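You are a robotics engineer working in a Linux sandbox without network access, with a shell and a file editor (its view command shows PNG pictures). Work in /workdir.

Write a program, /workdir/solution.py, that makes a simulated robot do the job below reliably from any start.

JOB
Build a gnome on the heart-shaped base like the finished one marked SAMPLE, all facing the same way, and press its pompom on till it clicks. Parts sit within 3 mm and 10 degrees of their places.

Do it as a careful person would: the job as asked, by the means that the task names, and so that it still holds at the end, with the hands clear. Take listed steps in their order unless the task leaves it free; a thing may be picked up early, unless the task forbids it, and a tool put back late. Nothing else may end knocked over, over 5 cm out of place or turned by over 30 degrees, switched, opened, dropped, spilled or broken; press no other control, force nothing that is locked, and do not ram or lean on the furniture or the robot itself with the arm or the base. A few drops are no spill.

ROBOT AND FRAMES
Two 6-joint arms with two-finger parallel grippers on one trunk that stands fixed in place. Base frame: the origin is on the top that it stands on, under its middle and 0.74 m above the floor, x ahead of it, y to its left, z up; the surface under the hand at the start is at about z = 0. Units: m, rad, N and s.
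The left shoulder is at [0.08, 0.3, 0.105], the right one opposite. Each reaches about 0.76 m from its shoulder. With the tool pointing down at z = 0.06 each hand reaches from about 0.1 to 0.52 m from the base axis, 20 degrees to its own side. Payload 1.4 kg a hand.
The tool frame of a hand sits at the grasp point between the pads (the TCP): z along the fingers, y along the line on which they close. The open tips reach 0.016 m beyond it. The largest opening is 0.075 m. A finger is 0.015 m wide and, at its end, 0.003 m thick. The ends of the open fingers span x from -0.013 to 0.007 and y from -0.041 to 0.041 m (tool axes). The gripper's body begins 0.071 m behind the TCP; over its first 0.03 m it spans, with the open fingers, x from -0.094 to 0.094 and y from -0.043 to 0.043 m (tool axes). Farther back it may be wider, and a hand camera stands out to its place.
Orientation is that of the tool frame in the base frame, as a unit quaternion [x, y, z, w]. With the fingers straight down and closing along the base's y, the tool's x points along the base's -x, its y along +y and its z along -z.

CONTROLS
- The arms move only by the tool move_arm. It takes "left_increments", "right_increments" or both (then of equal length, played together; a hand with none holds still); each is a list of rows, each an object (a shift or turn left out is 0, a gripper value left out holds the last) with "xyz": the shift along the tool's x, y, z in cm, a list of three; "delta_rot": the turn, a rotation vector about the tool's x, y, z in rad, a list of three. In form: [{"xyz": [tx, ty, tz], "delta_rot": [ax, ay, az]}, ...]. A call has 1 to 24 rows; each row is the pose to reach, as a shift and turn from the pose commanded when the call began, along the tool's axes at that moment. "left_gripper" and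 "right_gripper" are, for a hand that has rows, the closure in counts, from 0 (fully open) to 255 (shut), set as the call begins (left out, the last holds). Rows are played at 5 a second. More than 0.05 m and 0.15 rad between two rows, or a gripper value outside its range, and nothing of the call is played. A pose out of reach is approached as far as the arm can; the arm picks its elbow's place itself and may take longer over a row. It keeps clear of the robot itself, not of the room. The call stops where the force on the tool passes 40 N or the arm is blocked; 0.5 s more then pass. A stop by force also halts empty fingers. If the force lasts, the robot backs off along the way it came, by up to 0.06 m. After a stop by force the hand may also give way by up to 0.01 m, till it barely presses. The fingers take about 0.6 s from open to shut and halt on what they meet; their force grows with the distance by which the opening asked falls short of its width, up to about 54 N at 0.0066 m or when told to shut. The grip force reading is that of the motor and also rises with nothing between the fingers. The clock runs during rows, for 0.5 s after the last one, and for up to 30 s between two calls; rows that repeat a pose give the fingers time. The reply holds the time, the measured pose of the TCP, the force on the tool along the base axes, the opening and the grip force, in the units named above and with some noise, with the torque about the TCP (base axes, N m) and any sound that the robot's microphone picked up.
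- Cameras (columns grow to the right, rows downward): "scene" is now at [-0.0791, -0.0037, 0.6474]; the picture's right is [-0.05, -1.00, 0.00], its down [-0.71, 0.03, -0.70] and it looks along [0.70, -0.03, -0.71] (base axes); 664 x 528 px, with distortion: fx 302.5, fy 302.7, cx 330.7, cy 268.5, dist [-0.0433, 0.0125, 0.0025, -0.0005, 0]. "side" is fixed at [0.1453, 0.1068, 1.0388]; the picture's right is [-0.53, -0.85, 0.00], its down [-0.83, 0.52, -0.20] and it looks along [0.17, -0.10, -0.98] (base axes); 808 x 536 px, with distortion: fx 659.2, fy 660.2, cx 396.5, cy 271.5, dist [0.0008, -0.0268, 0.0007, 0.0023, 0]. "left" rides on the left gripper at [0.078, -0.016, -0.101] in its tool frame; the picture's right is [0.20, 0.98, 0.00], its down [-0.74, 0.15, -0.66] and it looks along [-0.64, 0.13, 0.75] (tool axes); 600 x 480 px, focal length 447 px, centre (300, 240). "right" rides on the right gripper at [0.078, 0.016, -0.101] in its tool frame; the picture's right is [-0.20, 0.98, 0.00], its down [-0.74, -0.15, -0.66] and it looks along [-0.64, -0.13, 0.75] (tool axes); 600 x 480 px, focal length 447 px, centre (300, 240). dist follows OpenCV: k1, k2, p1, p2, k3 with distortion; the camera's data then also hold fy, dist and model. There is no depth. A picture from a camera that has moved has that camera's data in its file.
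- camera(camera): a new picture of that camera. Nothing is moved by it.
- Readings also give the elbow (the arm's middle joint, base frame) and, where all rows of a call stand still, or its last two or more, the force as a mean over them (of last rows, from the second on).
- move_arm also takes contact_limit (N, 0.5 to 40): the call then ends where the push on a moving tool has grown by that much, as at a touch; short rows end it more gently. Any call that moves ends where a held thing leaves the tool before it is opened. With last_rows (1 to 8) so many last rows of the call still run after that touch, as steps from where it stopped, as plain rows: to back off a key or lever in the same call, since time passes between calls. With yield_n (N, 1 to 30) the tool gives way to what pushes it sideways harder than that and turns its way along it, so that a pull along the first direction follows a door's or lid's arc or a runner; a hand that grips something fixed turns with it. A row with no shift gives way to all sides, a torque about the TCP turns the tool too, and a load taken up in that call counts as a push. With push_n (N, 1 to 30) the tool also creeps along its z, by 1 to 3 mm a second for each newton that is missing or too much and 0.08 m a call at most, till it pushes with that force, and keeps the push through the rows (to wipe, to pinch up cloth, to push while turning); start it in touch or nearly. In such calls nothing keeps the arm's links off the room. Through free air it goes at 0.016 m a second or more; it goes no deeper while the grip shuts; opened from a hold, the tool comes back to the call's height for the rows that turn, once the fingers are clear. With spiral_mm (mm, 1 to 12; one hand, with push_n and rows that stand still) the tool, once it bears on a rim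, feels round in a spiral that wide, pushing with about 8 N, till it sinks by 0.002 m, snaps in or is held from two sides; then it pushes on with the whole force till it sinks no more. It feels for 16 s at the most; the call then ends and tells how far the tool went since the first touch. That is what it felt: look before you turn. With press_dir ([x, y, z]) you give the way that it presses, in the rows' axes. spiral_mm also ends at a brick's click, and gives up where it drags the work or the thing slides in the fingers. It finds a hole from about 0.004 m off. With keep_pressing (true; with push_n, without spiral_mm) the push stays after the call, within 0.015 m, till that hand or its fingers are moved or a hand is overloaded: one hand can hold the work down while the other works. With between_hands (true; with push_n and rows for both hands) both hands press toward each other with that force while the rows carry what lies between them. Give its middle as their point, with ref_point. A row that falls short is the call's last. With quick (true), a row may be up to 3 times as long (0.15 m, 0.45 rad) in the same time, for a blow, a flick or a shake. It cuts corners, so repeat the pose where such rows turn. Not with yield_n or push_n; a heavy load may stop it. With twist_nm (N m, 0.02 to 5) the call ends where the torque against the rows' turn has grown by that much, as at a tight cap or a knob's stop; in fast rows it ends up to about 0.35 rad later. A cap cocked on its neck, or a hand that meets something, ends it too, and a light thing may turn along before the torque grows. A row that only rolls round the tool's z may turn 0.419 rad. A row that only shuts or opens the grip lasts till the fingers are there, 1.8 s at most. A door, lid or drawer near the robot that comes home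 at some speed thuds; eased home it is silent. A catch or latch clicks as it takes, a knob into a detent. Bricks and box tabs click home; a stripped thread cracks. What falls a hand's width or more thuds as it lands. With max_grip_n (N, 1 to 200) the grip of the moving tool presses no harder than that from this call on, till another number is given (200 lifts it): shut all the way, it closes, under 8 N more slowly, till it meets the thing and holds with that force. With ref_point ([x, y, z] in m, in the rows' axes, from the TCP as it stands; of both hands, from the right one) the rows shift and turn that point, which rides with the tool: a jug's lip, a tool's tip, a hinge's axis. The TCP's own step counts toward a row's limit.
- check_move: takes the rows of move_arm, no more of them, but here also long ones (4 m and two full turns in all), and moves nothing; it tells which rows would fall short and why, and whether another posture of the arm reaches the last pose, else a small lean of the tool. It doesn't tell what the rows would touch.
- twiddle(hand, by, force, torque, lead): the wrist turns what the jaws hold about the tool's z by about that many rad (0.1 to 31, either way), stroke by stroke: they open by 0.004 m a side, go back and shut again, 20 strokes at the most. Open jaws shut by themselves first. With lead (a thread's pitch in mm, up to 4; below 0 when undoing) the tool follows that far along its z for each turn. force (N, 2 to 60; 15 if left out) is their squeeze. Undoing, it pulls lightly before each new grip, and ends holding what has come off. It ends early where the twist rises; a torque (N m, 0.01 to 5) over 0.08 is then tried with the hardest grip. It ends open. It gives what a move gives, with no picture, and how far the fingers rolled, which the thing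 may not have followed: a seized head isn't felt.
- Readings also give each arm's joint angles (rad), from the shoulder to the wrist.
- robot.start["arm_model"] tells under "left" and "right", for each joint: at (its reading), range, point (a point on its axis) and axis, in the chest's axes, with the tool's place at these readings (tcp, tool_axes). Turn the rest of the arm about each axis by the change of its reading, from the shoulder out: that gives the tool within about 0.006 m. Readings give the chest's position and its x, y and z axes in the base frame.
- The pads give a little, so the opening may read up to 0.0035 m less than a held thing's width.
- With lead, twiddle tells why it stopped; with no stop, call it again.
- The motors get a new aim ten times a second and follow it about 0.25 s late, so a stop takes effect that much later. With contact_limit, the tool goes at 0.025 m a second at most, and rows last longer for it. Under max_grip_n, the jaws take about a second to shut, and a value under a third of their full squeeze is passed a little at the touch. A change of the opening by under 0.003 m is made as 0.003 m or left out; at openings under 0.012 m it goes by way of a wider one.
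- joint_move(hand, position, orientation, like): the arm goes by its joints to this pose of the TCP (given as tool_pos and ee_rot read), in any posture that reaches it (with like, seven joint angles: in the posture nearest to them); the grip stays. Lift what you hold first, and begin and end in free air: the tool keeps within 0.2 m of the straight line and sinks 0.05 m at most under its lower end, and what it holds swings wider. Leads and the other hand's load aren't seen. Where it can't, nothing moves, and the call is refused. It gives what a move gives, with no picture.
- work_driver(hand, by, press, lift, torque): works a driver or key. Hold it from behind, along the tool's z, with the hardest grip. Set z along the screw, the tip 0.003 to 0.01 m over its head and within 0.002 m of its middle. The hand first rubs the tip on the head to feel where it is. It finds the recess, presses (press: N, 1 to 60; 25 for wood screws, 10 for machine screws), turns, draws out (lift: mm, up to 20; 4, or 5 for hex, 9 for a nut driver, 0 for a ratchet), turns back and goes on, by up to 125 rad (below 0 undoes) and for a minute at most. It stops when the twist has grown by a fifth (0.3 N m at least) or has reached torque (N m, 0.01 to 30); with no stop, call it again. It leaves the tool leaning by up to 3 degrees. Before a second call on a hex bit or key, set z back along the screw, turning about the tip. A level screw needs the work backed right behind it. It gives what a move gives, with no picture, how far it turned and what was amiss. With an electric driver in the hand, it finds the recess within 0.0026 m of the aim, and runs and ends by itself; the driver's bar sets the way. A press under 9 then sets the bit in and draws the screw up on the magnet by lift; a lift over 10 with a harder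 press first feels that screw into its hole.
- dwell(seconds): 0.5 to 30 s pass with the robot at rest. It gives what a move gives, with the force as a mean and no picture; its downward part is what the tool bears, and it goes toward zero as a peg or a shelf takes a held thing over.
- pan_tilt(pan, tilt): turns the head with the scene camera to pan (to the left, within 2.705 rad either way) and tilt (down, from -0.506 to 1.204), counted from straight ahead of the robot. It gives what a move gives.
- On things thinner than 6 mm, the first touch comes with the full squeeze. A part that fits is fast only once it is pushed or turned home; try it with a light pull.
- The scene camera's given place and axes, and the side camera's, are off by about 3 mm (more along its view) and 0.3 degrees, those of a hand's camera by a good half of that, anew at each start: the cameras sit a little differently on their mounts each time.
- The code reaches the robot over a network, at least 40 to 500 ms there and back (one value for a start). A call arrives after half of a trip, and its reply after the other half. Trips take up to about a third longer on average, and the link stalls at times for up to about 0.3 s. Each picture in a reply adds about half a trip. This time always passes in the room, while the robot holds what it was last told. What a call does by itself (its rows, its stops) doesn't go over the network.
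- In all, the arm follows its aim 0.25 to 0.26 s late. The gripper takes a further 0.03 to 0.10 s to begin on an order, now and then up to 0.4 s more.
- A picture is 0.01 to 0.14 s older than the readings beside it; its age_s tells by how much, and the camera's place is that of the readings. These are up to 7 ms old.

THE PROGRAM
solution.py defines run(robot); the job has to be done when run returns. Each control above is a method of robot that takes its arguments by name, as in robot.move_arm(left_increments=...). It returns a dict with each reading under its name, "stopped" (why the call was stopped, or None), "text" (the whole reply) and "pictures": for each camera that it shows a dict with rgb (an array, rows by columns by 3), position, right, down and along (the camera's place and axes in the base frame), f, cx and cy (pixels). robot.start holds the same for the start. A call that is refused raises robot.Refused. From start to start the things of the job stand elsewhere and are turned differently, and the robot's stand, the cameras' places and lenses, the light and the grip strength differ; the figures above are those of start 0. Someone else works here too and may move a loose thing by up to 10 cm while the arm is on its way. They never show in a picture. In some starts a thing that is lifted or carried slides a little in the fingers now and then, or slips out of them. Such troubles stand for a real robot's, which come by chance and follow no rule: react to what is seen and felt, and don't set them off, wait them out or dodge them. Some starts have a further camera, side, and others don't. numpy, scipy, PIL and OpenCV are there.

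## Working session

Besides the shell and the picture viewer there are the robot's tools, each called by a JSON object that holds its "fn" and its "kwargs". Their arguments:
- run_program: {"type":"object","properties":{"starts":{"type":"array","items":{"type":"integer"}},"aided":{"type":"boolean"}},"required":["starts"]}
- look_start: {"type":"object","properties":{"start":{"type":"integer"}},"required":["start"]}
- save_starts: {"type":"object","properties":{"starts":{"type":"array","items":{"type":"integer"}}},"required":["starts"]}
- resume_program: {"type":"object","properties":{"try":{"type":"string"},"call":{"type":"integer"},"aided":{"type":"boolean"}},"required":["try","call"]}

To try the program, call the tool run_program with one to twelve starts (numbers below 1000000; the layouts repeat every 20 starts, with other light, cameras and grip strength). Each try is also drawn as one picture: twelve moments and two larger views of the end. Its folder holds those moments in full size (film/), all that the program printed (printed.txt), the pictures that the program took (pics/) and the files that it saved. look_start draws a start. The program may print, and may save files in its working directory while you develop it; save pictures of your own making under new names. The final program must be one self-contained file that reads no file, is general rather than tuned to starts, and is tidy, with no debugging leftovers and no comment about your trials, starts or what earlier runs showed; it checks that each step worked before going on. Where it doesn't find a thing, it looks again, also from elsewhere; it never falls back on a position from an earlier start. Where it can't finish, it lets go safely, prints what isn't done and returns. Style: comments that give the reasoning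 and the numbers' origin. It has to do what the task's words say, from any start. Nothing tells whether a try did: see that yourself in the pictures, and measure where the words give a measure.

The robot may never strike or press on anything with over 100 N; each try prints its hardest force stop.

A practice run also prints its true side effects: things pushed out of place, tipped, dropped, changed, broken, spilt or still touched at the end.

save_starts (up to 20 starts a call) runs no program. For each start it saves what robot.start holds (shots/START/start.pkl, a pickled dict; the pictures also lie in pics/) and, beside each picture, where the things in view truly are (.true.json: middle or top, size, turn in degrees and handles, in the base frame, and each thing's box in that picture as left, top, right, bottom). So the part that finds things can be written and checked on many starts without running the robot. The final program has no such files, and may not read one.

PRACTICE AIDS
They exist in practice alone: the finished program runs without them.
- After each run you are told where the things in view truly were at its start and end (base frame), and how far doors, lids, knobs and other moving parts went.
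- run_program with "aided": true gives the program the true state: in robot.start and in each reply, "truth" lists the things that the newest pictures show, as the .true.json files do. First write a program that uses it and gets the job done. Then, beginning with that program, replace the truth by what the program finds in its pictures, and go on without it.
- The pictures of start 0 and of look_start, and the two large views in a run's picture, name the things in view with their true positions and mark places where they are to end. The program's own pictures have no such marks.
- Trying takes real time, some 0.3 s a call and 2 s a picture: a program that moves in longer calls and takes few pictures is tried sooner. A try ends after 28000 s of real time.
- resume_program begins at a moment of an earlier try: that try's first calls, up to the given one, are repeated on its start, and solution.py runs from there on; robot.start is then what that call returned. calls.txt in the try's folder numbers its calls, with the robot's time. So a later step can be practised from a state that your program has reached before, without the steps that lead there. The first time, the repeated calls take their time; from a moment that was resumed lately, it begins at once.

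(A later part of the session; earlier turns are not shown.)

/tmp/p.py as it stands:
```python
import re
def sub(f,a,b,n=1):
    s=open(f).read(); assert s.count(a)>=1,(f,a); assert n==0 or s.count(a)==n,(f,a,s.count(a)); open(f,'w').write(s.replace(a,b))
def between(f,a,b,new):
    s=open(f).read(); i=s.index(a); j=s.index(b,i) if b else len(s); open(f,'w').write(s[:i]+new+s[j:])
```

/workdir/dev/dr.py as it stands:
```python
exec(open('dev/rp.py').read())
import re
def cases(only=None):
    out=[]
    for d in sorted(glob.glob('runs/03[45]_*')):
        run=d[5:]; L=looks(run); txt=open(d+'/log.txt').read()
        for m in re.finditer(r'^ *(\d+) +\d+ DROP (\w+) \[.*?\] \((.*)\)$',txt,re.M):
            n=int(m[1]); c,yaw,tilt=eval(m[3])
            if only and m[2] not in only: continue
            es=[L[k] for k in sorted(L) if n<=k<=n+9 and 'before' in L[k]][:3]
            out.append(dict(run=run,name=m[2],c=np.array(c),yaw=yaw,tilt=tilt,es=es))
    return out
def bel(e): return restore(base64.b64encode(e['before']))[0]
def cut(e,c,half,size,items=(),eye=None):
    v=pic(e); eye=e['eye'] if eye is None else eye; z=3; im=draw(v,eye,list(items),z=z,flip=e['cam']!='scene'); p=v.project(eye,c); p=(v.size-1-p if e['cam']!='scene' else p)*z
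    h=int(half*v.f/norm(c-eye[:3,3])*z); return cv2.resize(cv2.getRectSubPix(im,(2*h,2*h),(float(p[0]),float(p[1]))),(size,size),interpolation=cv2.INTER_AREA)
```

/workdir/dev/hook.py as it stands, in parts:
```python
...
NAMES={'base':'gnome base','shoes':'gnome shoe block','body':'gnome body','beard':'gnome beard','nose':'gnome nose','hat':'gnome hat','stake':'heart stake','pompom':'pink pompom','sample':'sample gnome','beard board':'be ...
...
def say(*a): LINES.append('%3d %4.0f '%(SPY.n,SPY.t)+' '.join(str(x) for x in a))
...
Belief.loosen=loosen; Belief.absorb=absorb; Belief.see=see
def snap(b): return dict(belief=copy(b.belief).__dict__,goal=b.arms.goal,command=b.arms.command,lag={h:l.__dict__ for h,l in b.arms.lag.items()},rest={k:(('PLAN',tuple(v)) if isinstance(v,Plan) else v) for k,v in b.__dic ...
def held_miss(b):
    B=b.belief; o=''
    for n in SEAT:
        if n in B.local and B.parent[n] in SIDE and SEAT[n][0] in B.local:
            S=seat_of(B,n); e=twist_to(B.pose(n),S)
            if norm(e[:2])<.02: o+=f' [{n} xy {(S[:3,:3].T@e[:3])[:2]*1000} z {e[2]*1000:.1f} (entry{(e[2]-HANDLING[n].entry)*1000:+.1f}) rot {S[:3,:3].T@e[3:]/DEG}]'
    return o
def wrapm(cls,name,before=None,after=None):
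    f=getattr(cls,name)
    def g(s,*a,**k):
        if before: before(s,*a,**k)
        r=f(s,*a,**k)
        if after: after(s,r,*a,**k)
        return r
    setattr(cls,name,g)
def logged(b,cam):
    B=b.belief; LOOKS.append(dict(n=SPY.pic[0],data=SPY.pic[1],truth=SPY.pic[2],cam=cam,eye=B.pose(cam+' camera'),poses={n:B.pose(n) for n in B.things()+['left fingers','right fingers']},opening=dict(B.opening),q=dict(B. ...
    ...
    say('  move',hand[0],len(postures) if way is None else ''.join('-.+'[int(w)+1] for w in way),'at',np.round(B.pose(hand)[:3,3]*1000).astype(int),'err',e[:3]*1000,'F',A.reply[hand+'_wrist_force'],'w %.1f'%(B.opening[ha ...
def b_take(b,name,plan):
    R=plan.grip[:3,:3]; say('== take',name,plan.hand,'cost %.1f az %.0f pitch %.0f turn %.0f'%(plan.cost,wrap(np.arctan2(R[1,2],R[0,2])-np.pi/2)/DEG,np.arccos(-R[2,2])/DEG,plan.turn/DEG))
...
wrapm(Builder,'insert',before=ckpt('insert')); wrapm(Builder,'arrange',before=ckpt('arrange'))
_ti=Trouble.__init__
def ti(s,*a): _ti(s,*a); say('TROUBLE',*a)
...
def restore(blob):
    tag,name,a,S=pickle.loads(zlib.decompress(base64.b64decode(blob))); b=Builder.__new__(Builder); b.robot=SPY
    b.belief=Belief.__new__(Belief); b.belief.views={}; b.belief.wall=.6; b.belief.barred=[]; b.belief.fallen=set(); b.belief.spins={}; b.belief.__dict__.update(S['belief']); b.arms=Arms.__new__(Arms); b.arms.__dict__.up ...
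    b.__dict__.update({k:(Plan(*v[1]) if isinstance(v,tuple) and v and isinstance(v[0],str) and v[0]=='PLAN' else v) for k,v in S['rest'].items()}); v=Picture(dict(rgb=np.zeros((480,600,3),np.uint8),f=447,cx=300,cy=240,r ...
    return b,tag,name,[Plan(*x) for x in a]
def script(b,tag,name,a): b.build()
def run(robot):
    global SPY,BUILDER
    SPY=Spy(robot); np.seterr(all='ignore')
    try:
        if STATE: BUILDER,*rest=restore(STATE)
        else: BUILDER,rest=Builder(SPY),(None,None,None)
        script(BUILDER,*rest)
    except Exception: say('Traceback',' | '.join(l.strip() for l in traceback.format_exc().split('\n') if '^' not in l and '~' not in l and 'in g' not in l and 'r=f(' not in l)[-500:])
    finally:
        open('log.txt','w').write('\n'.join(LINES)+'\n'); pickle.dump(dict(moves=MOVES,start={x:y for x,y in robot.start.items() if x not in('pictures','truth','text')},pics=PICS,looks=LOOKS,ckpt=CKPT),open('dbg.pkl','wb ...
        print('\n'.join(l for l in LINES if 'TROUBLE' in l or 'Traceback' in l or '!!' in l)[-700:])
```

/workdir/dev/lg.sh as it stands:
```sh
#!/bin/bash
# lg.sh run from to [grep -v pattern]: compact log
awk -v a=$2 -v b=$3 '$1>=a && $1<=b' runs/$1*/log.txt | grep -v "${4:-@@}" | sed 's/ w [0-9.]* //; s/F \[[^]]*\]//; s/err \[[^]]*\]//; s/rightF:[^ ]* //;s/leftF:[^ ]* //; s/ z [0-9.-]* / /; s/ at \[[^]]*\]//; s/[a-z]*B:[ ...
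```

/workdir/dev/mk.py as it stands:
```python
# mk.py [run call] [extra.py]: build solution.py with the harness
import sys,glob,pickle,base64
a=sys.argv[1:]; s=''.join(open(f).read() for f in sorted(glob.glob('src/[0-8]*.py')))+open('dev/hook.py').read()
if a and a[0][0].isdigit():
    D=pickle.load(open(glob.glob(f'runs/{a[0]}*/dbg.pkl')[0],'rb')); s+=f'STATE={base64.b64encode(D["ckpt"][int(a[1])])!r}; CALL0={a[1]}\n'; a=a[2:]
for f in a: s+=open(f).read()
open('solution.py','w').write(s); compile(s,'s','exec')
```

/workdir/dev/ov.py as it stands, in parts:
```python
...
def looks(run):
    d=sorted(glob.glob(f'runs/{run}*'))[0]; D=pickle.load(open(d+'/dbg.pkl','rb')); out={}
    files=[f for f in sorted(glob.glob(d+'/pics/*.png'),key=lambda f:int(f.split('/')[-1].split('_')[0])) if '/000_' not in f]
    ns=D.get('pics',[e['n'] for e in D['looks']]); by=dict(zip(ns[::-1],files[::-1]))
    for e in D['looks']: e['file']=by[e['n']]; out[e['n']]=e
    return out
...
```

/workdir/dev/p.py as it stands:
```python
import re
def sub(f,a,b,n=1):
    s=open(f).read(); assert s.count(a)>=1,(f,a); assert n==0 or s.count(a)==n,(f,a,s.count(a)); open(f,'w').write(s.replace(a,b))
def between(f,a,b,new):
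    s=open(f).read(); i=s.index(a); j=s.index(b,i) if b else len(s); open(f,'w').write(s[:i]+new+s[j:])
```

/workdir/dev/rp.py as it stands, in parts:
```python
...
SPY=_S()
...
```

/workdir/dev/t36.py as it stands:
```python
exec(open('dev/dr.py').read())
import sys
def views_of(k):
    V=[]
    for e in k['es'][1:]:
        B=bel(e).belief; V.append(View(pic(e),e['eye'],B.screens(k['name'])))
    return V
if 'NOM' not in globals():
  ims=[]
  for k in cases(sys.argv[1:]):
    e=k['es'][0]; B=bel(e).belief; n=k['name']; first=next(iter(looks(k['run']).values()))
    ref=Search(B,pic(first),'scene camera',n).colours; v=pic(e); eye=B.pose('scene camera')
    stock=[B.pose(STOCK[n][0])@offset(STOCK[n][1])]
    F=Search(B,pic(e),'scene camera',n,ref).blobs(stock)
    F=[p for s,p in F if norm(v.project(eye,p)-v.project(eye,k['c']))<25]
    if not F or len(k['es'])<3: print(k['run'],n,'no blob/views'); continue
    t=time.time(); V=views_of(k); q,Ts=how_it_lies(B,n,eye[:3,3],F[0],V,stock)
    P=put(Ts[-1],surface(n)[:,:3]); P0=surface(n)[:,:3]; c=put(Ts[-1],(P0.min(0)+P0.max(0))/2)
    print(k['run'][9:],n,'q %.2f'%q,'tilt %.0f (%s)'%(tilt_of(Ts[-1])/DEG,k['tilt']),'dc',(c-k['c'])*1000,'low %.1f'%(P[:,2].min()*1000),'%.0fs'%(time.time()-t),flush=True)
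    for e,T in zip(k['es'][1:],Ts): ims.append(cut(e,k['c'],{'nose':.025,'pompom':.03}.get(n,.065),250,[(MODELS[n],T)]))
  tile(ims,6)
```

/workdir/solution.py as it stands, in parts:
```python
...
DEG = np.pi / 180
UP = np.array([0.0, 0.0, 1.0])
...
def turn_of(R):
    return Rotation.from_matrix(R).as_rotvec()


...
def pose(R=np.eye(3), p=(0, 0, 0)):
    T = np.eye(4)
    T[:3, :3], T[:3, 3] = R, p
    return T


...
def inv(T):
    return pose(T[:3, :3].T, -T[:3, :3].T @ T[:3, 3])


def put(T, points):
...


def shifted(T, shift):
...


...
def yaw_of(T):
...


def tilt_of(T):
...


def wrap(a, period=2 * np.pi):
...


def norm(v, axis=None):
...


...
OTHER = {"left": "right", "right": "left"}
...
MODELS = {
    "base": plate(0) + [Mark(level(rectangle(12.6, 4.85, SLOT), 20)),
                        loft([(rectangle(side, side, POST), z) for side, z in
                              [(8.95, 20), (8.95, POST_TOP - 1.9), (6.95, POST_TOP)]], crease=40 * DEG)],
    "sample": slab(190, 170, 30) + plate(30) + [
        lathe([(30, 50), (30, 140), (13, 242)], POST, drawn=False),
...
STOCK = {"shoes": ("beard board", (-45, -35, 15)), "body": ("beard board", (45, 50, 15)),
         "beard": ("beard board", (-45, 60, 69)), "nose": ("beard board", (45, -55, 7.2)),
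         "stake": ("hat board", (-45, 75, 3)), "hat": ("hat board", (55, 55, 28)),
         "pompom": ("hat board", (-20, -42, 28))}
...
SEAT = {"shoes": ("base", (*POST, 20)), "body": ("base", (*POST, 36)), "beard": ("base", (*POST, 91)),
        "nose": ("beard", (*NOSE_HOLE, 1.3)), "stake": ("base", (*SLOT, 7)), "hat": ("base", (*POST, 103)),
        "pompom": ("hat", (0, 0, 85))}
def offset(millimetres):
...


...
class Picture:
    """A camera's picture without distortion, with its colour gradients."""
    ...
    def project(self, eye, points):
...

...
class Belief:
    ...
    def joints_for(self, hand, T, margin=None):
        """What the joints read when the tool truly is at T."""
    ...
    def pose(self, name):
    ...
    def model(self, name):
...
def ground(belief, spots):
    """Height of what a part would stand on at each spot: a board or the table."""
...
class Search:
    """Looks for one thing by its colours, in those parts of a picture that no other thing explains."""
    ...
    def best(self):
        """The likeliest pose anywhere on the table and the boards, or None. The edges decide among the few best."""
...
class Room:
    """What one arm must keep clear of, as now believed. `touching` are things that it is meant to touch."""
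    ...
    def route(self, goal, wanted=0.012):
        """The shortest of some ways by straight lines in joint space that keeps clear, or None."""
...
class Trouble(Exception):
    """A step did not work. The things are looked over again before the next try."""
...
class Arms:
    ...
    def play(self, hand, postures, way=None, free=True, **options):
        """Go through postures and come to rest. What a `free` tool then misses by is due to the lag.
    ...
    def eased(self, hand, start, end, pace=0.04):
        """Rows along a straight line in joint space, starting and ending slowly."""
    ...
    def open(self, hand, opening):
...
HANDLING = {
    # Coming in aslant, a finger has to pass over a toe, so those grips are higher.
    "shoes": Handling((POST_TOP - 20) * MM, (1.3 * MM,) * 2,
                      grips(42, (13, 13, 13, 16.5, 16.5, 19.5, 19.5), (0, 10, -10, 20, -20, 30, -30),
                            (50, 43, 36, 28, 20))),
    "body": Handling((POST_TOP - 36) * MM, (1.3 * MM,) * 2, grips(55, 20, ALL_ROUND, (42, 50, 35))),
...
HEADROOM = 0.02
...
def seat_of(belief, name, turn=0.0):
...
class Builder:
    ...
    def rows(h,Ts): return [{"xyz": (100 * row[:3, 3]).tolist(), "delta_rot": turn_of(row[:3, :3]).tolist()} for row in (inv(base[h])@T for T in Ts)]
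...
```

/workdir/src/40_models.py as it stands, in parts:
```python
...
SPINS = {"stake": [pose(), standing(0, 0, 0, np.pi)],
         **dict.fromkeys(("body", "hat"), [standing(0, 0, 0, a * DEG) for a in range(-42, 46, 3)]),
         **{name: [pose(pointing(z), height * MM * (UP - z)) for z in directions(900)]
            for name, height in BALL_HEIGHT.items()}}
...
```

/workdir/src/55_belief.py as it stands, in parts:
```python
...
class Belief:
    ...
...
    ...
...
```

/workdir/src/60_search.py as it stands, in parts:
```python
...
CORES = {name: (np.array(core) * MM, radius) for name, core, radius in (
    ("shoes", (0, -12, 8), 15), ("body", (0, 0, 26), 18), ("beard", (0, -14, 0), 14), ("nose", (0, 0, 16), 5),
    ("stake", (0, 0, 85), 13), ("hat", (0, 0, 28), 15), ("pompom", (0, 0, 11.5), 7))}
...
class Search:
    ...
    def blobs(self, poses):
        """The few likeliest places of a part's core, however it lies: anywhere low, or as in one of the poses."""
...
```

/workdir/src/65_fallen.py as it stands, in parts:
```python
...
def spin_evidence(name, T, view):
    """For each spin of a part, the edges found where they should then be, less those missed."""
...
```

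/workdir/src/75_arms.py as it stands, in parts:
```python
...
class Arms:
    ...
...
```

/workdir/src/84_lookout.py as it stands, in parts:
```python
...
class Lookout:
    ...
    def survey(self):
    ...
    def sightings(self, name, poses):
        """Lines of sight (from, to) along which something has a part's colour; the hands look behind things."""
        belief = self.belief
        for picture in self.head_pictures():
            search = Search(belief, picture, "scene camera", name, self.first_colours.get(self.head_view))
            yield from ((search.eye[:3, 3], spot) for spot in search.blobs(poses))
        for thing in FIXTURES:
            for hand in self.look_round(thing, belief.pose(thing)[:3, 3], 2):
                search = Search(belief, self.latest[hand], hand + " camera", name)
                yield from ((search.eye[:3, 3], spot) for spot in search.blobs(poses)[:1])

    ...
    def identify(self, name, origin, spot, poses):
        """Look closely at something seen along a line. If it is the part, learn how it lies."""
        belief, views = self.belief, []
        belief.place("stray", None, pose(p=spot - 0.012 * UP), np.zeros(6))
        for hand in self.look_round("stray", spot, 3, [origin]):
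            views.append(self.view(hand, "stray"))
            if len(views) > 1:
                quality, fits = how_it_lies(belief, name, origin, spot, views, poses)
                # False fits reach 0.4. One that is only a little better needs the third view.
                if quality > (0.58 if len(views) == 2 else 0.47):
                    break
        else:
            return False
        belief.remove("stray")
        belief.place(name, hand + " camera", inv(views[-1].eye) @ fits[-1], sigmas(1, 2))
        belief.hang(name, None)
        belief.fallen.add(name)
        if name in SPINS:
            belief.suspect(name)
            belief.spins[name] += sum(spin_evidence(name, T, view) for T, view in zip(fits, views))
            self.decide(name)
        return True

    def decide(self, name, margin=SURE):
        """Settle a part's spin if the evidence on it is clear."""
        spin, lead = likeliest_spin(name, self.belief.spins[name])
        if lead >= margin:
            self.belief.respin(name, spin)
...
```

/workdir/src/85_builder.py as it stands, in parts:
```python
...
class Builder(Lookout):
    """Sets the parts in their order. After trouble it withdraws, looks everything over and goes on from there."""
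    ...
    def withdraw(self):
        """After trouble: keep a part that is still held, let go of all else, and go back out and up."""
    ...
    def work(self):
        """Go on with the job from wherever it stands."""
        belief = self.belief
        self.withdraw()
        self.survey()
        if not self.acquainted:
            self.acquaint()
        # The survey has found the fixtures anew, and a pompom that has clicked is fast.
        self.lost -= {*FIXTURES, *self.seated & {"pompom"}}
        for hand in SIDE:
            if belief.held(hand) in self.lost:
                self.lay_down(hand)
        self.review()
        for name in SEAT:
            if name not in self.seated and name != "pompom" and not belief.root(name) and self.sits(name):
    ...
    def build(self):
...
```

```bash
        # The parts that the post doesn't hold are checked once more.
        self.unsure |= UNTHREADED
        self.review()
        loose = {name for name in UNTHREADED if not self.sits(name)}
        self.seated = self.seated - UNTHREADED | UNTHREADED - loose
        if loose:
            raise Trouble(f"the {' and the '.join(loose)} must be set again")
        for hand in SIDE:
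            self.arms.park(hand)

    def build(self):
        """Work till the gnome is done, or till eight troubles have come with no part gained. Gives the last trouble."""
        troubles = []
        while troubles.count(len(self.seated)) < 8 and len(troubles) < 30:
            try:
                return self.work()
            except (Trouble, self.robot.Refused) as trouble:
                troubles.append(len(self.seated))
                last = trouble
        return last
E
python3 - <<'E'
exec(open('dev/p.py').read())
f='src/40_models.py'
sub(f,'''BOARDS = ("beard board", "hat board")
''','''FIXTURES = ("beard board", "hat board", "base", "sample")
''')
sub(f,'''        "pompom": ("hat", (0, 0, 85))}
''','''        "pompom": ("hat", (0, 0, 85))}
UNTHREADED = {"nose", "stake"}
''')
sub(f,'"stray": [lathe([(45, 0), (45, 95)], drawn=False)],','"stray": [lathe([(45, 0), (45, 95)])],')
f='src/55_belief.py'
sub(f,'''    def loosen(self, name, sigma):''','''    def remove(self, name):
        self.local.pop(name, None)
        self.spins.pop(name, None)
        self.parent[name] = None

    def suspect(self, name):
        """Doubt a part's spin. To begin with, those that leave it as upright as it now seems are a little likelier."""
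        self.spins[name] = np.array([3 * spin[2, 2] for spin in SPINS[name]])

    def respin(self, name, spin):
        del self.spins[name]
        self.local[name] = self.local[name] @ spin
        self.loosen(name, sigmas(1, 4))

    def loosen(self, name, sigma):''')
sub(f,'''    def root(self, name):''','''    def width(self, hand):
        """Of what a hand grips: the pads give 1.2 mm."""
        return self.opening[hand] + 0.0012

    def root(self, name):''')
sub(f,'for name in self.things() if norm(self.pose(name)[:3, 3] - eye[:3, 3]) < 0.45}','for name in leeways if norm(self.pose(name)[:3, 3] - eye[:3, 3]) < 0.45}')
f='src/60_search.py'
between(f,'def part_paint','# Points of each thing','')
between(f,'    "shoes": part_paint','}\n# The middle','')
sub(f,'''        self.paint = PAINT[name] + [(part, 0.3, PAINT[part][0][2] + spot) for part, (board, spot) in STOCK.items()
                                    if board == name and belief.parent.get(part, name) == name]
''','''        self.paint = PAINT.get(name, []) + [
            (part, 0.3, CORES[part][0] / MM + level(circle(0.7 * CORES[part][1], corners=6), 0) + spot)
            for part, (board, spot) in STOCK.items() if board == name and belief.parent.get(part, name) == name]
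''')
between(f,'        # Most of the table is bare','    def unexplained','''        # Most of the table is bare, so the median is its own colour.
        spots, free = TABLE_TOP[:, 25::5, 30:-30:5].reshape(2, -1).T, self.unexplained()
        pixels = picture.project(self.eye, level(spots[ground(belief, spots) == 0], 0))
        u, v = pixels[picture.inside(pixels)].astype(int).T
        self.colours = colours = colours - np.median(colours[v, u] if len(u) else colours[0], 0)
        if before is not None:
            free *= (norm((colours - before) / (0.06, 0.06, 0.2), 2) ** 2).clip(0.3, 1)
        self.likeness = {key: free * np.exp(-0.5 * (((colours - mean) / deviation) ** 2).sum(2))
                         for key, (mean, deviation) in COLOURS.items()}

''')
sub(f,'what is unchanged is passed over','what is unchanged counts less')
sub(f,'other in ("base", *BOARDS) and piece.points[:, 2].max() < 0.03','other in FIXTURES and piece.points[:, 2].max() < 0.06')
sub(f,"# A part may lie on a board or on the base's plate.","# A part may lie on a board, plate or plinth.")
sub(f,'TABLE_TOP = np.mgrid[0.06:0.68','TABLE_TOP = np.mgrid[0:0.68')
sub(f,'for name in set(belief.things()) - {*SEAT, "stray"}:','for name in set(FIXTURES) & set(belief.local):')
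sub(f,'found.append((scores.max(), spots[scores.argmax()]))','found.append(spots[scores.argmax()])')
sub(f,'''            scores[norm(pixels - pixels[scores.argmax()], 1) < 0.06 * self.picture.f] = 0
''','''            scores[norm(pixels - pixels[scores.argmax()], 1) < (0.03 + 4 * radius * MM) * self.picture.f] = 0
''')
between(f,'    def places(self):',None,'''    def places(self):
        """The few poses on the table in which a board, the base or the sample has its colours best."""
        spots, yaws = level(TABLE_TOP[:, ::2, ::2].reshape(2, -1).T, 0), np.arange(36) * 10 * DEG
        rough = np.max([self.share(self.paint, spots, rot_z(yaw)) for yaw in yaws[::6]], 0)
        spots = spots[np.argsort(-rough)[:800]]
        scores = np.array([self.share(self.paint, spots, rot_z(yaw)) for yaw in yaws])
        found = []
        while len(found) < 5 and scores.max() > 0.2:
            k, i = np.unravel_index(scores.argmax(), scores.shape)
            found.append((scores[k, i], standing(*spots[i], yaws[k])))
            scores[np.ix_(abs(wrap(yaws - yaws[k])) < 25 * DEG, norm(spots - spots[i], 1) < 0.02)] = 0
        return found

    def best(self):
        """The likeliest of those poses, as the edges decide, or None."""
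        doubt, screens, rated = np.diag(sigmas((5, 5, 0.5), (0.2, 0.2, 7)) ** 2), self.belief.screens(self.name), []
        for share, T in self.places():
            match = Match(self.picture, self.eye, MODELS[self.name], T, doubt, screens)
            if match.quality > 0.45:
                rated.append((share + match.quality, nudged(T, match.twist)))
        return max(rated, key=lambda entry: entry[0])[1] if rated else None


''')
f='src/65_fallen.py'
sub(f,'within 16 mm on the level','within 25 mm on the level')
sub(f,'np.mgrid[-16:17, -16:17]','np.mgrid[-25:26, -25:26]')
sub(f,'.clip(-28, 28).T + 28','.clip(-38, 38).T + 38')
sub(f,'normals, 28)','normals, 38)')
sub(f,'''View = namedtuple("View", "picture eye screens")
''','''View = namedtuple("View", "picture eye screens")
# By so much a spin must lead. A hole or peg that shows gives 10 or more, the shading of a ball up to 2.5.
SURE = 6
''')
f='src/75_arms.py'
sub(f,'''        self.lag = {hand: Lag(hand) for hand in SIDE}
''','''        self.lag, self.clicked = {hand: Lag(hand) for hand in SIDE}, False
''')
sub(f,'''        # An arm at rest creeps''','''        self.clicked |= any(sound in str(self.reply.get("heard")) for sound in ("snap", "click"))
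        # An arm at rest creeps''')
sub(f,'''    def follow(self''','''    def go(self, hand, q, opening=None, then=()):
        """Travel to a posture. The other arm is parked if it is in the way of that or of the postures `then`."""
        belief, other = self.belief, OTHER[hand]
        crowded = any(Room(belief, other, other_q=later).clearance([belief.q[other]])[0] < 0.015 for later in (q, *then))
        if crowded or not self.travel(hand, q, opening):
            self.travel(other, parked(other))
            if not self.travel(hand, q, opening):
                raise Trouble(f"the {hand} arm has no clear way")

    def is_parked(self, hand):
        return abs(self.belief.q[hand] - parked(hand)).max() < 0.05

    def park(self, hand):
        if not self.is_parked(hand):
            self.go(hand, parked(hand))

    def meet(self, holder, posture, T, opening):
        """Bring one arm to a posture, and then the other hand to a pose that is given in the first one's tool frame."""
        hand = OTHER[holder]
        self.park(hand)
        self.go(holder, posture)
        if not self.travel(hand, self.belief.joints_for(hand, self.belief.pose(holder) @ T), opening):
            self.belief.barred.append((holder, posture))
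            raise Trouble(f"the {hand} hand has no clear way to the {holder} one")

    def follow(self''')
between(f,'    def rise(self','    def nudge','''    def shift(self, hand, way, pace=0.01):
        self.glide(hand, shifted(self.belief.tool_at(hand, self.goal[hand]), way), pace)

    def rise(self, hand, height, pace=0.01):
        self.shift(hand, height * UP, pace)

''')
f='src/80_plans.py'
sub(f,'''def opening_for(grip, spare=0.03):
    return min(FULL_OPENING, grip.width + spare)
''','''def opening_for(width, spare=0.03):
    return min(FULL_OPENING, width + spare)


def tool_for(belief, name, plan, back=0.0):
    """The tool's pose for a plan's grip, or so far back on the way to it."""
    T = belief.pose(name)
    return shifted(T @ plan.grip.pose, T[:3, :3] @ plan.away * back)
''')
sub(f,'belief.opening[belief.parent[name]] + 0.0012','belief.width(belief.parent[name])')
sub(f,'opening_for(HANDLING[name].grips[0])','opening_for(HANDLING[name].grips[0].width)')
sub(f,'opening_for(grip, SNUG)','opening_for(grip.width, SNUG)')
sub(f,'opening_for(POST_GRIPS[0])','opening_for(POST_GRIPS[0].width)')
sub('src/82_regrip.py','opening_for(grip, SNUG)','opening_for(grip.width, SNUG)',0)
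sub(f,'''# ---------------------------------------------------------------- viewpoints
''','''def plan_base(belief, turn):
    """A plan and a shift for the whole turn, or else for as much of it as can be made; or two Nones."""
    start = belief.pose("base")
    for share in (1, 0.6, 0.35):
        for shift in np.vstack([[0, 0], circle(0.012, corners=8), circle(0.025, corners=8)]):
            if plate_clearance(belief, sweep_of(start, shift, share * turn, 12)[3:]) > 0.012:
                plan = plan_turn(belief, shift, share * turn)
                if plan:
                    return plan, shift
                break
    return None, None


def best_yaw(belief, name):
    """How the base had best stand for a part. Before the hat covers the post, it is to face as the sample does."""
    T, final = belief.pose("base"), yaw_of(belief.pose("sample"))
    facing = abs(wrap(yaw_of(T) - final)) < 5 * DEG
    if name == "hat":
        return yaw_of(T) if facing else final
    # A turn now costs 0.8, and so does one that remains to be made. Going from hand to hand costs 4.
    options = [(0.8 * (not facing), yaw_of(T))] + [(0.8, final)] * (not facing)
    options += [(1.6 + abs(more) / 200, final + more * DEG) for more in (-25, 25, -50, 50, -75, 75)]
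    best = np.inf, yaw_of(T)
    for cost, yaw in sorted(options):
        if cost < best[0]:
            turned = belief.supposing({"base": standing(*T[:3, 3], yaw)})
            plan = plan_for(turned, name)
            if plan is None and cost + 4 < best[0]:
                plan, cost = cheapest(ways_to_end(turned, name)), cost + 4
            if plan and cost + plan.cost < best[0] and (yaw == yaw_of(T) or plan_base(belief, wrap(yaw - yaw_of(T)))[0]):
                best = cost + plan.cost, yaw
    return best[1]


def free_spot(belief, hand):
    """A pose of the tool that has the held part, or the fingers, just over the table and far from all else."""
    room, found = Room(belief, hand), []
    for (x, y), pitch in product(TABLE_TOP[:, 40:130:10, 70:-70:10].reshape(2, -1).T, (0.2, 0.7)):
        R = attitude(np.arctan2(y - arm_foot(hand)[1], x - arm_foot(hand)[0]), pitch)
        T = pose(R, (x, y, 0.002 - (room.own[:, :3] @ R[2] - room.own[:, 3]).min()))
        postures = column(belief, hand, T, (0, LIFT))
        if postures and room.clearance(postures[1:])[0] > 0.02:
            found.append((min(solids_gap(model, spheres_at(back @ T, room.own)) for model, back in room.things), T))
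    if not found:
        raise Trouble(f"there is no room to lay the {belief.held(hand)} down")
    return max(found, key=lambda spot: spot[0])[1]


# ---------------------------------------------------------------- viewpoints
''')
sub(f,'def view_merit(belief, lens, hand, q, names, focus, beside):','def view_merit(belief, lens, hand, q, names, focus, besides):')
sub(f,'best seen crosswise to a camera at `beside`.','best seen crosswise to cameras at `besides`.')
sub(f,'''    if beside is not None:
        merit += 2 * np.log(0.1 + norm(np.cross(unit(ray * [1, 1, 0]), unit((focus - beside) * [1, 1, 0]))))
''','''    if besides:
        across = min(norm(np.cross(unit(ray * [1, 1, 0]), unit((focus - spot) * [1, 1, 0]))) for spot in besides)
        merit += 2 * np.log(0.1 + across)
''')
sub(f,'def viewpoints(belief, lens, hand, names, focus, beside=None, others=()):','def viewpoints(belief, lens, hand, names, focus, besides, others):')
sub(f,'''to watch things from, best first. `others`: the other arm's postures."""''','''to watch things from. `others` are postures that the other arm will take."""''')
between(f,'''        R = attitude(plane + azimuth''',None,'''        T = aiming(attitude(plane + azimuth * DEG, pitch * DEG) @ mount[:3, :3], focus, distance, dip) @ inv(mount)
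        q = belief.joints_for(hand, T, 0.08)
        # The fingers stay above small things that may stand about unseen.
        if q is not None and T[2, 3] > 0.06 and all(room.clearance([q])[0] > 0.018 for room in rooms):
            found.append((view_merit(belief, lens, hand, q, names, focus, besides), q))
    return found


''')
sub(f,'def view_merit(','''def aiming(R, focus, distance, dip):
    """A hand camera's pose. The fingers hide its picture's lower part, so the focus goes above the middle."""
    return pose(R, focus - distance * R @ unit([0, -dip, 1]))


def view_merit(''')
f='src/82_regrip.py'
sub(f,'''"""Postures that hold a hand out over the middle of the table, turned every way that it can be."""''','''"""Postures that hold a hand out over the middle of the table, turned every way that it can draw back from."""''')
between(f,'    postures = [inverse(hand, pose(pointing(z, roll','def meeting','''    poses = [pose(pointing(z, roll * np.pi / 8), spot)
             for z, row in zip(directions(300), spots) for roll, spot in enumerate(row)]
    found = [(inverse(hand, T, 0.2), inverse(hand, backed(T, RUN_IN), 0.1), T) for T in poses]
    return [(q, back, T) for q, back, T in found if q is not None and back is not None]


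''')
sub(f,'for q, T in offerings(giver):','for q, back, T in offerings(giver):')
sub(f,'+ 3 * T[2, 3], q))','+ 3 * T[2, 3], q, back))')
sub(f,'for cost, q in sorted(options','for cost, q, back in sorted(options')
sub(f,'Room(met, giver).clearance([q])[0] > 0.025','Room(met, giver).clearance([q, back]).min() > 0.02')
sub(f,'def ways_to_begin(','''def showing(belief, lens, name):
    """The holder's posture, and the other tool's pose in its tool frame, that best test a part's likelier spins."""
    holder, T, odds = belief.root(name), belief.pose(name), np.exp(belief.spins[name] - belief.spins[name].max())
    focus, back, mount = put(T, CORES[name][0]), inv(belief.pose(holder)), belief.local[OTHER[holder] + " camera"]
    spins = [T @ SPINS[name][k] for k in np.random.default_rng(0).choice(len(odds), 16, p=odds / odds.sum())]
    screens = [(belief.model(holder + " fingers"), belief.pose(holder), 1.2 * MM)]

    def shown(way):
        view = View(lens, aiming(pointing(way), focus, 0.2, 0), screens)
        return sum(len(tell_points(name, spin, view)[0]) for spin in spins)

    for way in sorted(directions(80), key=lambda way: -shown(way))[:20]:
        tools = [back @ aiming(pointing(way, roll * np.pi / 3), focus, 0.22, 0.15) @ inv(mount) for roll in range(6)]
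        (cost, posture), tool = min(((meeting(belief, holder, tool), tool) for tool in tools), key=lambda met: met[0][0])
        if cost < np.inf:
            return posture, tool
    return None, None


def ways_to_begin(''')
E
grep -n "BOARDS\|PAINT\|beside\b" src/*.py | cut -c1-140; sed -n '/^# Points of each/,/^ROUND/p' src/60_search.py
```

```text
src/55_belief.py:245:        """All that may hide something. An edge close beside a finger is left out too, lest it be mistaken."""
src/60_search.py:24:PAINT = {
src/60_search.py:74:        self.paint = PAINT.get(name, []) + [
# Points of each thing that have its colour (weight 1), and points round it that do not (-1).
PAINT = {
    "base": heart_paint(20),
    "sample": heart_paint(50) + [("hat", 1, np.array([(*POST, z) for z in (150, 165, 180, 195)])),
                                 ("plinth", 1, level(mirrored([[40, -75], [80, -75], [80, -45]]), 30))],
    "beard board": board_paint(15),
    "hat board": board_paint(28),
}
# The middle of what has a part's colour, and a radius in millimetres that has it from any side.
CORES = {name: (np.array(core) * MM, radius) for name, core, radius in (
    ("shoes", (0, -12, 8), 15), ("body", (0, 0, 26), 18), ("beard", (0, -14, 0), 14), ("nose", (0, 0, 16), 5),
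    ("stake", (0, 0, 85), 13), ("hat", (0, 0, 28), 15), ("pompom", (0, 0, 11.5), 7))}
ROUND = ("body", "nose", "hat", "pompom")
```

```bash
cd /workdir && python3 - <<'E'
exec(open('dev/p.py').read())
f='src/84_lookout.py'
sub(f,'''        belief.fallen.add(name)
        if name in SPINS:
            belief.suspect(name)
            belief.spins[name] += sum(spin_evidence(name, T, view) for T, view in zip(fits, views))
            self.decide(name)
        return True
''','''        belief.fallen.add(name)
        if name in SPINS:
            belief.suspect(name)
            belief.spins[name] += sum(spin_evidence(name, T, view) for T, view in zip(fits, views))
            self.decide(name)
        # A flat part's height matters to the grip, and what it lies on tells that best.
        points = put(belief.pose(name), np.vstack([piece.points for piece in belief.model(name)]))
        afloat = (points[:, 2] - ground(belief, points[:, :2])).min()
        belief.local[name] = shifted(belief.local[name], -afloat * (abs(afloat) < 0.002) * UP)
        return True
''')
sub('src/85_builder.py','''        self.withdraw()
        self.survey()
''','''        self.withdraw()
        belief.remove("stray")
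        self.survey()
''')
f='dev/hook.py'
between(f,'def snap(b)','def held_miss','''def snap(b): return dict(belief=copy(b.belief).__dict__,goal=b.arms.goal,command=b.arms.command,lag={h:l.__dict__ for h,l in b.arms.lag.items()},rest={k:v for k,v in b.__dict__.items() if k not in('robot','belief','arms','latest','picture','first_colours')})
''')
between(f,'def b_take','_ti=Trouble','''def told(b,name,plan):
    R=plan.grip.pose[:3,:3]; W=b.belief.pose(name)[:3,:3]@R
    return '%s %s cost %.1f w %.0f az %.0f pitch %.0f (world pitch %.0f) turn %s'%(name,plan.hand,plan.cost,plan.grip.width*1000,wrap(np.arctan2(R[1,2],R[0,2])-np.pi/2)/DEG,np.arccos(-R[2,2])/DEG,np.arccos(-W[2,2])/DEG,plan.turn and round(plan.turn/DEG))
def truth_of(name):
    for t in (lambda x:x.get('things',[]) if isinstance(x,dict) else x or [])(SPY.pic[2]):
        if t.get('name')==NAMES[name]: return t
def versus(b,name):
    t=truth_of(name); B=b.belief; o=''
    if name in B.local:
        T=B.pose(name); P=np.vstack([p.points for p in MODELS[name]]); o='at %s tilt %.0f yaw %.0f'%(np.round(put(T,(P.min(0)+P.max(0))/2)*1000).astype(int),tilt_of(T)/DEG,yaw_of(T)/DEG)+' SPIN?'*(name in B.spins)
    return o+(' true %s tilt %s'%(np.round(np.array(t['centre'])*1000).astype(int),t['tilt']) if t else '')
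def ckpt(tag):
    def f(b,name=None,*a): CKPT[SPY.n]=zlib.compress(pickle.dumps((tag,name,[],snap(b)))); say('== CKPT',tag,name)
    return f
def b_ident(b,name,origin,spot,poses):
    if SPY.pic[1]['f']<400: logged(b,'scene')
    t=truth_of(name); say('== identify',name,np.round(spot*1000).astype(int),t and t['centre'])
_hil=how_it_lies; _ls=likeliest_spin
def how_it_lies(B,name,o,spot,views,poses):
    t=time.time(); r=_hil(B,name,o,spot,views,poses); say('== lies q %.2f %.0fs'%(r[0],time.time()-t)); LOOKS[-1]['poses'][name]=r[1][-1]; LOOKS[-1]['lies']=(o,spot,poses,r); return r
def likeliest_spin(name,ev): r=_ls(name,ev); say('== spin margin %.1f best %.1f turn %.0f'%(r[1],ev.max(),norm(turn_of(r[0][:3,:3]))/DEG)); return r
wrapm(Builder,'look',b_look,a_look); wrapm(Builder,'survey',after=a_survey); wrapm(Arms,'play',after=a_send)
wrapm(Builder,'take',before=lambda b,n,p:say('== take',told(b,n,p))); wrapm(Builder,'hand_over',before=lambda b,n,p:(ckpt('handover')(b,n),say('== hand over',told(b,n,p))),after=lambda b,r,n,p:say('== handed',versus(b,n)))
wrapm(Builder,'identify',b_ident,lambda b,r,n,*a:say('== identified',r,versus(b,n))); wrapm(Builder,'examine',ckpt('examine'),lambda b,r,n:say('== examined',versus(b,n)))
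wrapm(Builder,'insert',before=ckpt('insert'),after=lambda b,r,n,p:say('== set',n)); wrapm(Builder,'fetch',before=ckpt('fetch')); wrapm(Builder,'find',before=ckpt('find')); wrapm(Builder,'lay_down',before=lambda b,h:say('== lay down',h))
''')
between(f,"    b.__dict__.update({k:(Plan",'def run(robot)','''    b.__dict__.update(dict(first_colours={},unsure=set(),ways_out={}),**S['rest']); b.arms.clicked=False; v=Picture(dict(rgb=np.zeros((480,600,3),np.uint8),f=447,cx=300,cy=240,right=[1,0,0],down=[0,1,0],along=[0,0,1],position=[0,0,0])); b.latest=dict(left=v,right=v)
    return b,tag,name,a
def script(b,tag,name,a): say('== END',b.build())
''')
sub(f,"if 'TROUBLE' in l or 'Traceback' in l or '!!' in l)[-700:])","if 'TROUBLE' in l or 'Traceback' in l or 'END' in l or 'stopped' in l)[-700:])")
E
cat > dev/s_drop.py <<'E'
# drops each named part once, somewhere on its way to the base
DROPS=globals().get('DROPS',list(SEAT)); _insert=Builder.insert
def insert(b,name,plan):
    if name not in DROPS: return _insert(b,name,plan)
    DROPS.remove(name); B,A_,hand=b.belief,b.arms,plan.hand; rng=np.random.default_rng(int(abs(B.q[hand][0]*1e6)))
    goal=B.joints_for(hand,shifted(seat_of(B,name,plan.turn),(HANDLING[name].entry+HEADROOM)*UP)@inv(B.local[name])); A_.park(OTHER[hand]); rows=[]
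    for q in Room(B,hand).route(goal) or []: rows+=A_.eased(hand,rows[-1] if rows else B.q[hand],q)
    k=int(rng.uniform(.1,.75)*len(rows))
    if k: A_.play(hand,rows[:k])
    say('== DROP',name,np.round(B.pose(name)[:3,3]*1000)); A_.play(hand,rows[k:k+3] or [B.q[hand]],**{hand+'_gripper':0})
    raise Trouble('test drop')
Builder.insert=insert
E
cat > dev/ev.sh <<'E'
#!/bin/bash
# ev.sh run [from] : events
for d in runs/$1*; do echo "# $d"; awk -v a=${2:-0} '$1>=a' $d/log.txt | grep '==\|TROUBLE\|!! stop\|Traceback\|MISSING' | grep -v 'CKPT insert\|CKPT fetch' | sed 's/== //; s/  */ /g; s/\[ /[/g; s/rightF:[^ ]* //;s/leftF:[^ ]* //' | cut -c1-${W:-130}; done
E
chmod +x dev/ev.sh; python3 dev/mk.py && python3 -m pyflakes solution.py 2>/dev/null | head; sed -i 's/for s,p in F if/for p in F if/' dev/t36.py; cat > dev/t35.py <<'E'
exec(open('dev/dr.py').read())
for k in cases():
    e=k['es'][0]; b=bel(e); B=b.belief; n=k['name']; first=next(iter(looks(k['run']).values()))
    ref=Search(B,pic(first),'scene camera',n).colours
    F=Search(B,pic(e),'scene camera',n,ref).blobs([B.pose(STOCK[n][0])@offset(STOCK[n][1])]); v=pic(e); eye=B.pose('scene camera')
    print(k['run'][9:],n,k['tilt'],' '.join('%.0f'%(norm(v.project(eye,p)-v.project(eye,k['c']))) for p in F),end=' | ')
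E
python3 dev/t35.py
```

```text
2 shoes 180 2 189 367 | 2 body 98 8 | 2 beard 62 10 222 230 | 2 nose 107 2 75 103 | 2 stake 90 16 | 2 hat 103 15 14 | 2 pompom 100 3 73 77 | 10 shoes 0 7 197 266 | 10 body 180 10 160 | 12 shoes 180 1 355 107 | 12 body 0 3 145 | 12 beard 0 350 267 284 | 12 stake 63 9 | 12 hat 0 10 38 | 12 pompom 34 1 105 110 | 16 shoes 180 8 235 257 | 16 body 98 7 92 | 16 beard 39 6 272 212 | 16 stake 82 12 | 16 hat 103 14 | 16 pompom 63 3 88 196 | 3 shoes 0 4 482 127 | 3 body 98 8 208 | 3 beard 62 9 286 224 | 3 nose 0 1 160 178 | 3 stake 82 18 | 3 hat 0 9 57 | 3 pompom 0 1 45 38 | 5 shoes 0 1 390 144 | 5 body 0 5 180 | 5 beard 180 9 306 269 | 5 nose 143 2 82 77 | 5 stake 57 14 | 5 hat 83 2 35 | 5 pompom 0 1 81 80 | 7 shoes 0 5 202 380 | 7 body 98 11 | 7 beard 166 4 257 312 | 7 nose 107 4 173 192 | 7 stake 0 5 | 7 hat 103 8 25 | 7 pompom 145 3 132 141 | 
```

```bash
cd /workdir && python3 - <<'E'
exec(open('dev/p.py').read())
sub('src/84_lookout.py','''            yield from ((search.eye[:3, 3], spot) for spot in search.blobs(poses))
''','''            spots = search.blobs(poses)
            # In its stock or its place a part hardly stands out from what holds it, so those are tried in any case.
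            spots[1:1] = [put(T, CORES[name][0]) for T in poses]
            yield from ((search.eye[:3, 3], spot) for spot in spots)
''')
E
python3 dev/mk.py
```

```text
(no output)
```

{"fn": "run_program", "kwargs": {"starts": [2], "aided": true}}

```text
start 2: the program ran to its end; ended at 685 s after 387 calls; force stops 0; side effects: none; picture: runs/037_start2/film.png
truly, at the start (base frame, m): gnome base middle [0.307, -0.056, 0.064], turned -55.0 degrees; gnome shoe block middle [0.247, 0.355, 0.023], turned -90.0 degrees; gnome body middle [0.345, 0.265, 0.043], turned -90.0 degrees; gnome beard middle [0.345, 0.355, 0.052], turned -90.0 degrees; gnome nose middle [0.488, 0.102, 0.013], turned -131.0 degrees; gnome hat middle [0.311, -0.402, 0.075], turned -100.0 degrees; heart stake middle [0.347, -0.306, 0.054], turned -100.0 degrees; pink pompom middle [0.225, -0.311, 0.04], turned -100.0 degrees; beard board middle [0.295, 0.31, 0.041], turned -90.0 degrees; hat board middle [0.266, -0.338, 0.014], turned -100.0 degrees; sample gnome middle [0.54, -0.18, 0.121], turned -80.0 degrees
truly, at the end (base frame, m): gnome base middle [0.311, -0.058, 0.064], turned -80.0 degrees; gnome shoe block middle [0.313, -0.043, 0.028], turned -80.0 degrees; gnome body middle [0.326, -0.04, 0.064], turned -79.0 degrees; gnome beard middle [0.316, -0.042, 0.074], turned -80.0 degrees; gnome nose middle [0.293, -0.046, 0.105], turned -138.0 degrees; gnome hat middle [0.326, -0.04, 0.15], turned -80.0 degrees; heart stake middle [0.352, -0.103, 0.058], turned -80.0 degrees; pink pompom middle [0.326, -0.04, 0.2], turned -80.0 degrees; hat board middle [0.266, -0.338, 0.014], turned -100.0 degrees; beard board middle [0.295, 0.309, 0.041],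 turned -90.0 degrees; sample gnome middle [0.54, -0.18, 0.121], turned -80.0 degrees
343  544 TROUBLE the stake must be set again
351  570 TROUBLE the right arm has no clear way
357  589 TROUBLE the right arm has no clear way
363  609 TROUBLE the right arm has no clear way
369  628 TROUBLE the right arm has no clear way
375  647 TROUBLE the right arm has no clear way
381  666 TROUBLE the right arm has no clear way
387  685 TROUBLE the right arm has no clear way
387  685 == END the right arm has no clear way
```

```bash
cd /workdir && W=170 dev/ev.sh 037 | head -70; dev/lg.sh 037 325 352
```

```text
# runs/037_start2
 15 35 look l MISSING shoes:X beardB:0.88/149/1 beard:0.73/298/1 body:0.68/136/0 nose:X (retried) 
 18 44 look l MISSING shoes:X beardB:0.84/152/2 beard:0.70/99/2 body:0.83/41/1 (retried) 
 20 48 look l MISSING beardB:0.89/168/1 beard:0.76/279/0 nose:X shoes:X body:0.55/85/1 (retried) 
 23 57 look l MISSING beardB:0.81/122/3 nose:X beard:0.72/204/1 shoes:X body:0.50/61/1 (retried) 
 23 57 CKPT find shoes
 26 68 identify shoes [280 260 27] [0.272, 0.26, 0.023]
 28 74 look l MISSING beard:0.76/297/2 beardB:0.86/52/1 body:0.62/62/4 
 30 78 look l MISSING beard:0.70/145/1 beardB:0.81/54/0 
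 30 78 lies q 0.71 14s
 30 78 identified True at [278 261 23] tilt 0 yaw -78 true [272 260 23] tilt 0
 30 78 CKPT find nose
 32 95 identify nose [500 104 12] [0.488, 0.102, 0.013]
 35 104 look l MISSING base:0.89/45/2 
 37 108 look l MISSING 
 37 108 lies q 0.70 0s
 37 108 spin margin 10.9 best 19.8 turn 138
 37 108 identified True at [493 103 13] tilt 4 yaw 137 true [488 102 13] tilt 0
 37 108 take base left cost 0.2 w 9 az -90 pitch 36 (world pitch 36) turn -25
 54 139 take shoes left cost 1.4 w 42 az 0 pitch 50 (world pitch 50) turn 0.0
 93 195 set shoes
 93 195 take body right cost 0.6 w 55 az 45 pitch 50 (world pitch 50) turn 0.0
137 259 set body
137 259 take beard left cost 0.7 w 45 az 0 pitch 36 (world pitch 36) turn 0.0
155 299 look l MISSING beard:0.63/273/1 sample:0.88/99/0 [beard xy [-0.8 -7.4] z 57.9 (entry+20.6) rot [-0.6 0.2 -0.2]]
158 302 look l MISSING beard:0.66/274/0 sample:0.86/111/3 base:X (retried) [beard xy [0.9 0.2] z 41.3 (entry+4.0) rot [-0.0 0.1 -0.4]]
161 305 look l MISSING beard:0.64/274/0 sample:0.81/111/3 base:X (retried) [beard xy [0.5 0.1] z 41.1 (entry+3.8) rot [-0.1 0.2 -0.4]]
174 318 set beard
174 318 take nose left cost 0.5 w 19 az 120 pitch 30 (world pitch 29) turn 210
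214 368 look r MISSING beard:0.64/234/0 base:0.77/69/0 body:0.85/76/0 [nose xy [-0.5 -0.2] z 0.5 (entry-6.5) rot [-0.6 0.2 -149.1]]
216 368 look r MISSING beard:0.66/243/0 base:0.80/68/0 body:0.85/76/0 [nose xy [-0.5 -0.2] z 0.5 (entry-6.5) rot [-0.5 0.3 -149.0]]
220 373 look r MISSING beard:0.65/236/0 nose:X base:0.75/68/0 body:0.83/77/0 (retried) 
220 373 set nose
220 373 take stake right cost 0.1 w 54 az 0 pitch 12 (world pitch 12) turn 0.0
262 434 set stake
262 434 take hat right cost 0.9 w 44 az 30 pitch 46 (world pitch 46) turn 0.0
290 475 look r MISSING hat:0.93/71/0 beard:0.46/153/7 stake:0.68/195/11!0.4 nose:0.81/140/1 body:0.85/23/1 [hat xy [0.7 -0.4] z 0.8 (entry-24.5) rot [0.2 0.4 -0.1]]
294 480 look r MISSING hat:0.83/121/1 stake:0.71/116/4 sample:0.80/37/1 
295 480 set hat
295 480 take pompom left cost 0.7 w 25 az -60 pitch 50 (world pitch 50) turn 0.0
341 541 set pompom
343 544 TROUBLE the stake must be set again
348 558 take stake right cost 0.3 w 4 az 90 pitch 18 (world pitch 19) turn None
351 570 TROUBLE the right arm has no clear way
354 578 take stake right cost 0.3 w 4 az 90 pitch 18 (world pitch 19) turn None
357 589 TROUBLE the right arm has no clear way
360 598 take stake right cost 0.3 w 4 az 90 pitch 18 (world pitch 19) turn None
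363 609 TROUBLE the right arm has no clear way
366 617 take stake right cost 0.3 w 4 az 90 pitch 18 (world pitch 19) turn None
369 628 TROUBLE the right arm has no clear way
372 637 take stake right cost 0.3 w 4 az 90 pitch 18 (world pitch 19) turn None
375 647 TROUBLE the right arm has no clear way
378 655 take stake right cost 0.3 w 4 az 90 pitch 18 (world pitch 19) turn None
381 666 TROUBLE the right arm has no clear way
384 674 take stake right cost 0.3 w 4 az 90 pitch 18 (world pitch 19) turn None
387 685 TROUBLE the right arm has no clear way
387 685 END the right arm has no clear way
325 528 move l ....-- [pompom xy [-1.1 -0.3] (entry+4.8) rot [-0.6 0.6 -0.3]]
326 528 look l hat:.78/73/1 pompom:.96/79/0 [pompom xy [-1.2 -0.2] (entry+4.8) rot [-0.7 0.6 -0.5]]
327 528 look r hat:.84/102/1 stake:.74/180/0 pompom:.85/47/0 beard:.59/136/1 nose:.71/69/0 [pompom xy [-1.2 -0.1] (entry+4.8) rot [-0.7 0.7 -0.7]]
328 530 move l .+.... [pompom xy [0.9 1.4] (entry-5.1) rot [-1.4 1.8 -0.5]]
329 530 look l hat:.72/76/5 pompom:.93/70/0 [pompom xy [1.2 1.0] (entry-5.4) rot [-1.4 1.7 -1.1]]
330 530 look r hat:.82/92/5 stake:.74/178/3 pompom:.85/42/1 beard:.56/138/1 nose:.69/69/1 [pompom xy [0.9 0.8] (entry-5.4) rot [-1.3 1.7 -0.9]]
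331 532 move l 1 [pompom xy [1.5 0.4] (entry-7.5) rot [-0.0 -0.4 0.3]]
332 532 look l hat:.76/74/2 pompom:.91/70/0 [pompom xy [0.6 0.5] (entry-7.9) rot [-0.0 -0.4 0.5]]
333 532 look r hat:.83/88/5 stake:.72/177/2 pompom:.70/41/0 beard:.60/137/1 nose:.67/69/0 [pompom xy [1.2 0.9] (entry-8.0) rot [-0.0 -0.4 0.3]]
334 534 move l .+++.. [pompom xy [2.1 1.6] (entry-9.8) rot [0.1 -0.4 0.3]]
335 536 move l .+++.. [pompom xy [4.0 2.6] (entry-10.5) rot [0.4 -0.8 0.2]]
336 537 !! snap
336 537 move l .+++.. [pompom xy [4.2 2.7] (entry-11.9) rot [0.4 -0.7 0.3]]
337 538 move l ...... [pompom xy [4.6 1.8] (entry-8.8) rot [0.3 -0.9 0.3]]
338 540 move l ...... 
339 541 move l 4 
340 541 look l pompom:.86/123/1 hat:.79/31/1 
341 541 look r hat:.79/87/6 pompom:.90/67/3 stake:.73/176/1!0.1 beard:.60/135/10 nose:.79/69/9 
341 541 == set pompom
342 544 move r 3 
343 544 look r stake:.71/271/2 beard:.61/233/4 nose:.79/66/1 hat:.80/83/1 base:.86/46/2 body:.75/76/1 pompom:.90/69/0 
343 544 TROUBLE the stake must be set again
344 546 move l ...... 
345 548 move r 3 
346 553 move l 23 
347 558 move r 20 
348 558 survey wall 0.659 base:.90/82/1 base:312,-57,0/-80 sample:541,-180,0/-80 shoes:329,-39,20/-80 body:328,-39,36/-79 beard:329,-39,91/-80 nose:29
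348 558 == CKPT fetch stake
348 558 == take stake right cost 0.3az 90 pitch 18 (world pitch 19) turn None
349 566 move r 19 
350 566 look r stake:.70/247/6 beard:.55/174/0 base:.82/83/3 shoes:.77/113/2 body:.86/61/0 nose:.81/111/1 
351 570 move l 1 
351 570 TROUBLE the right arm has no clear way
352 574 move r 8 
```

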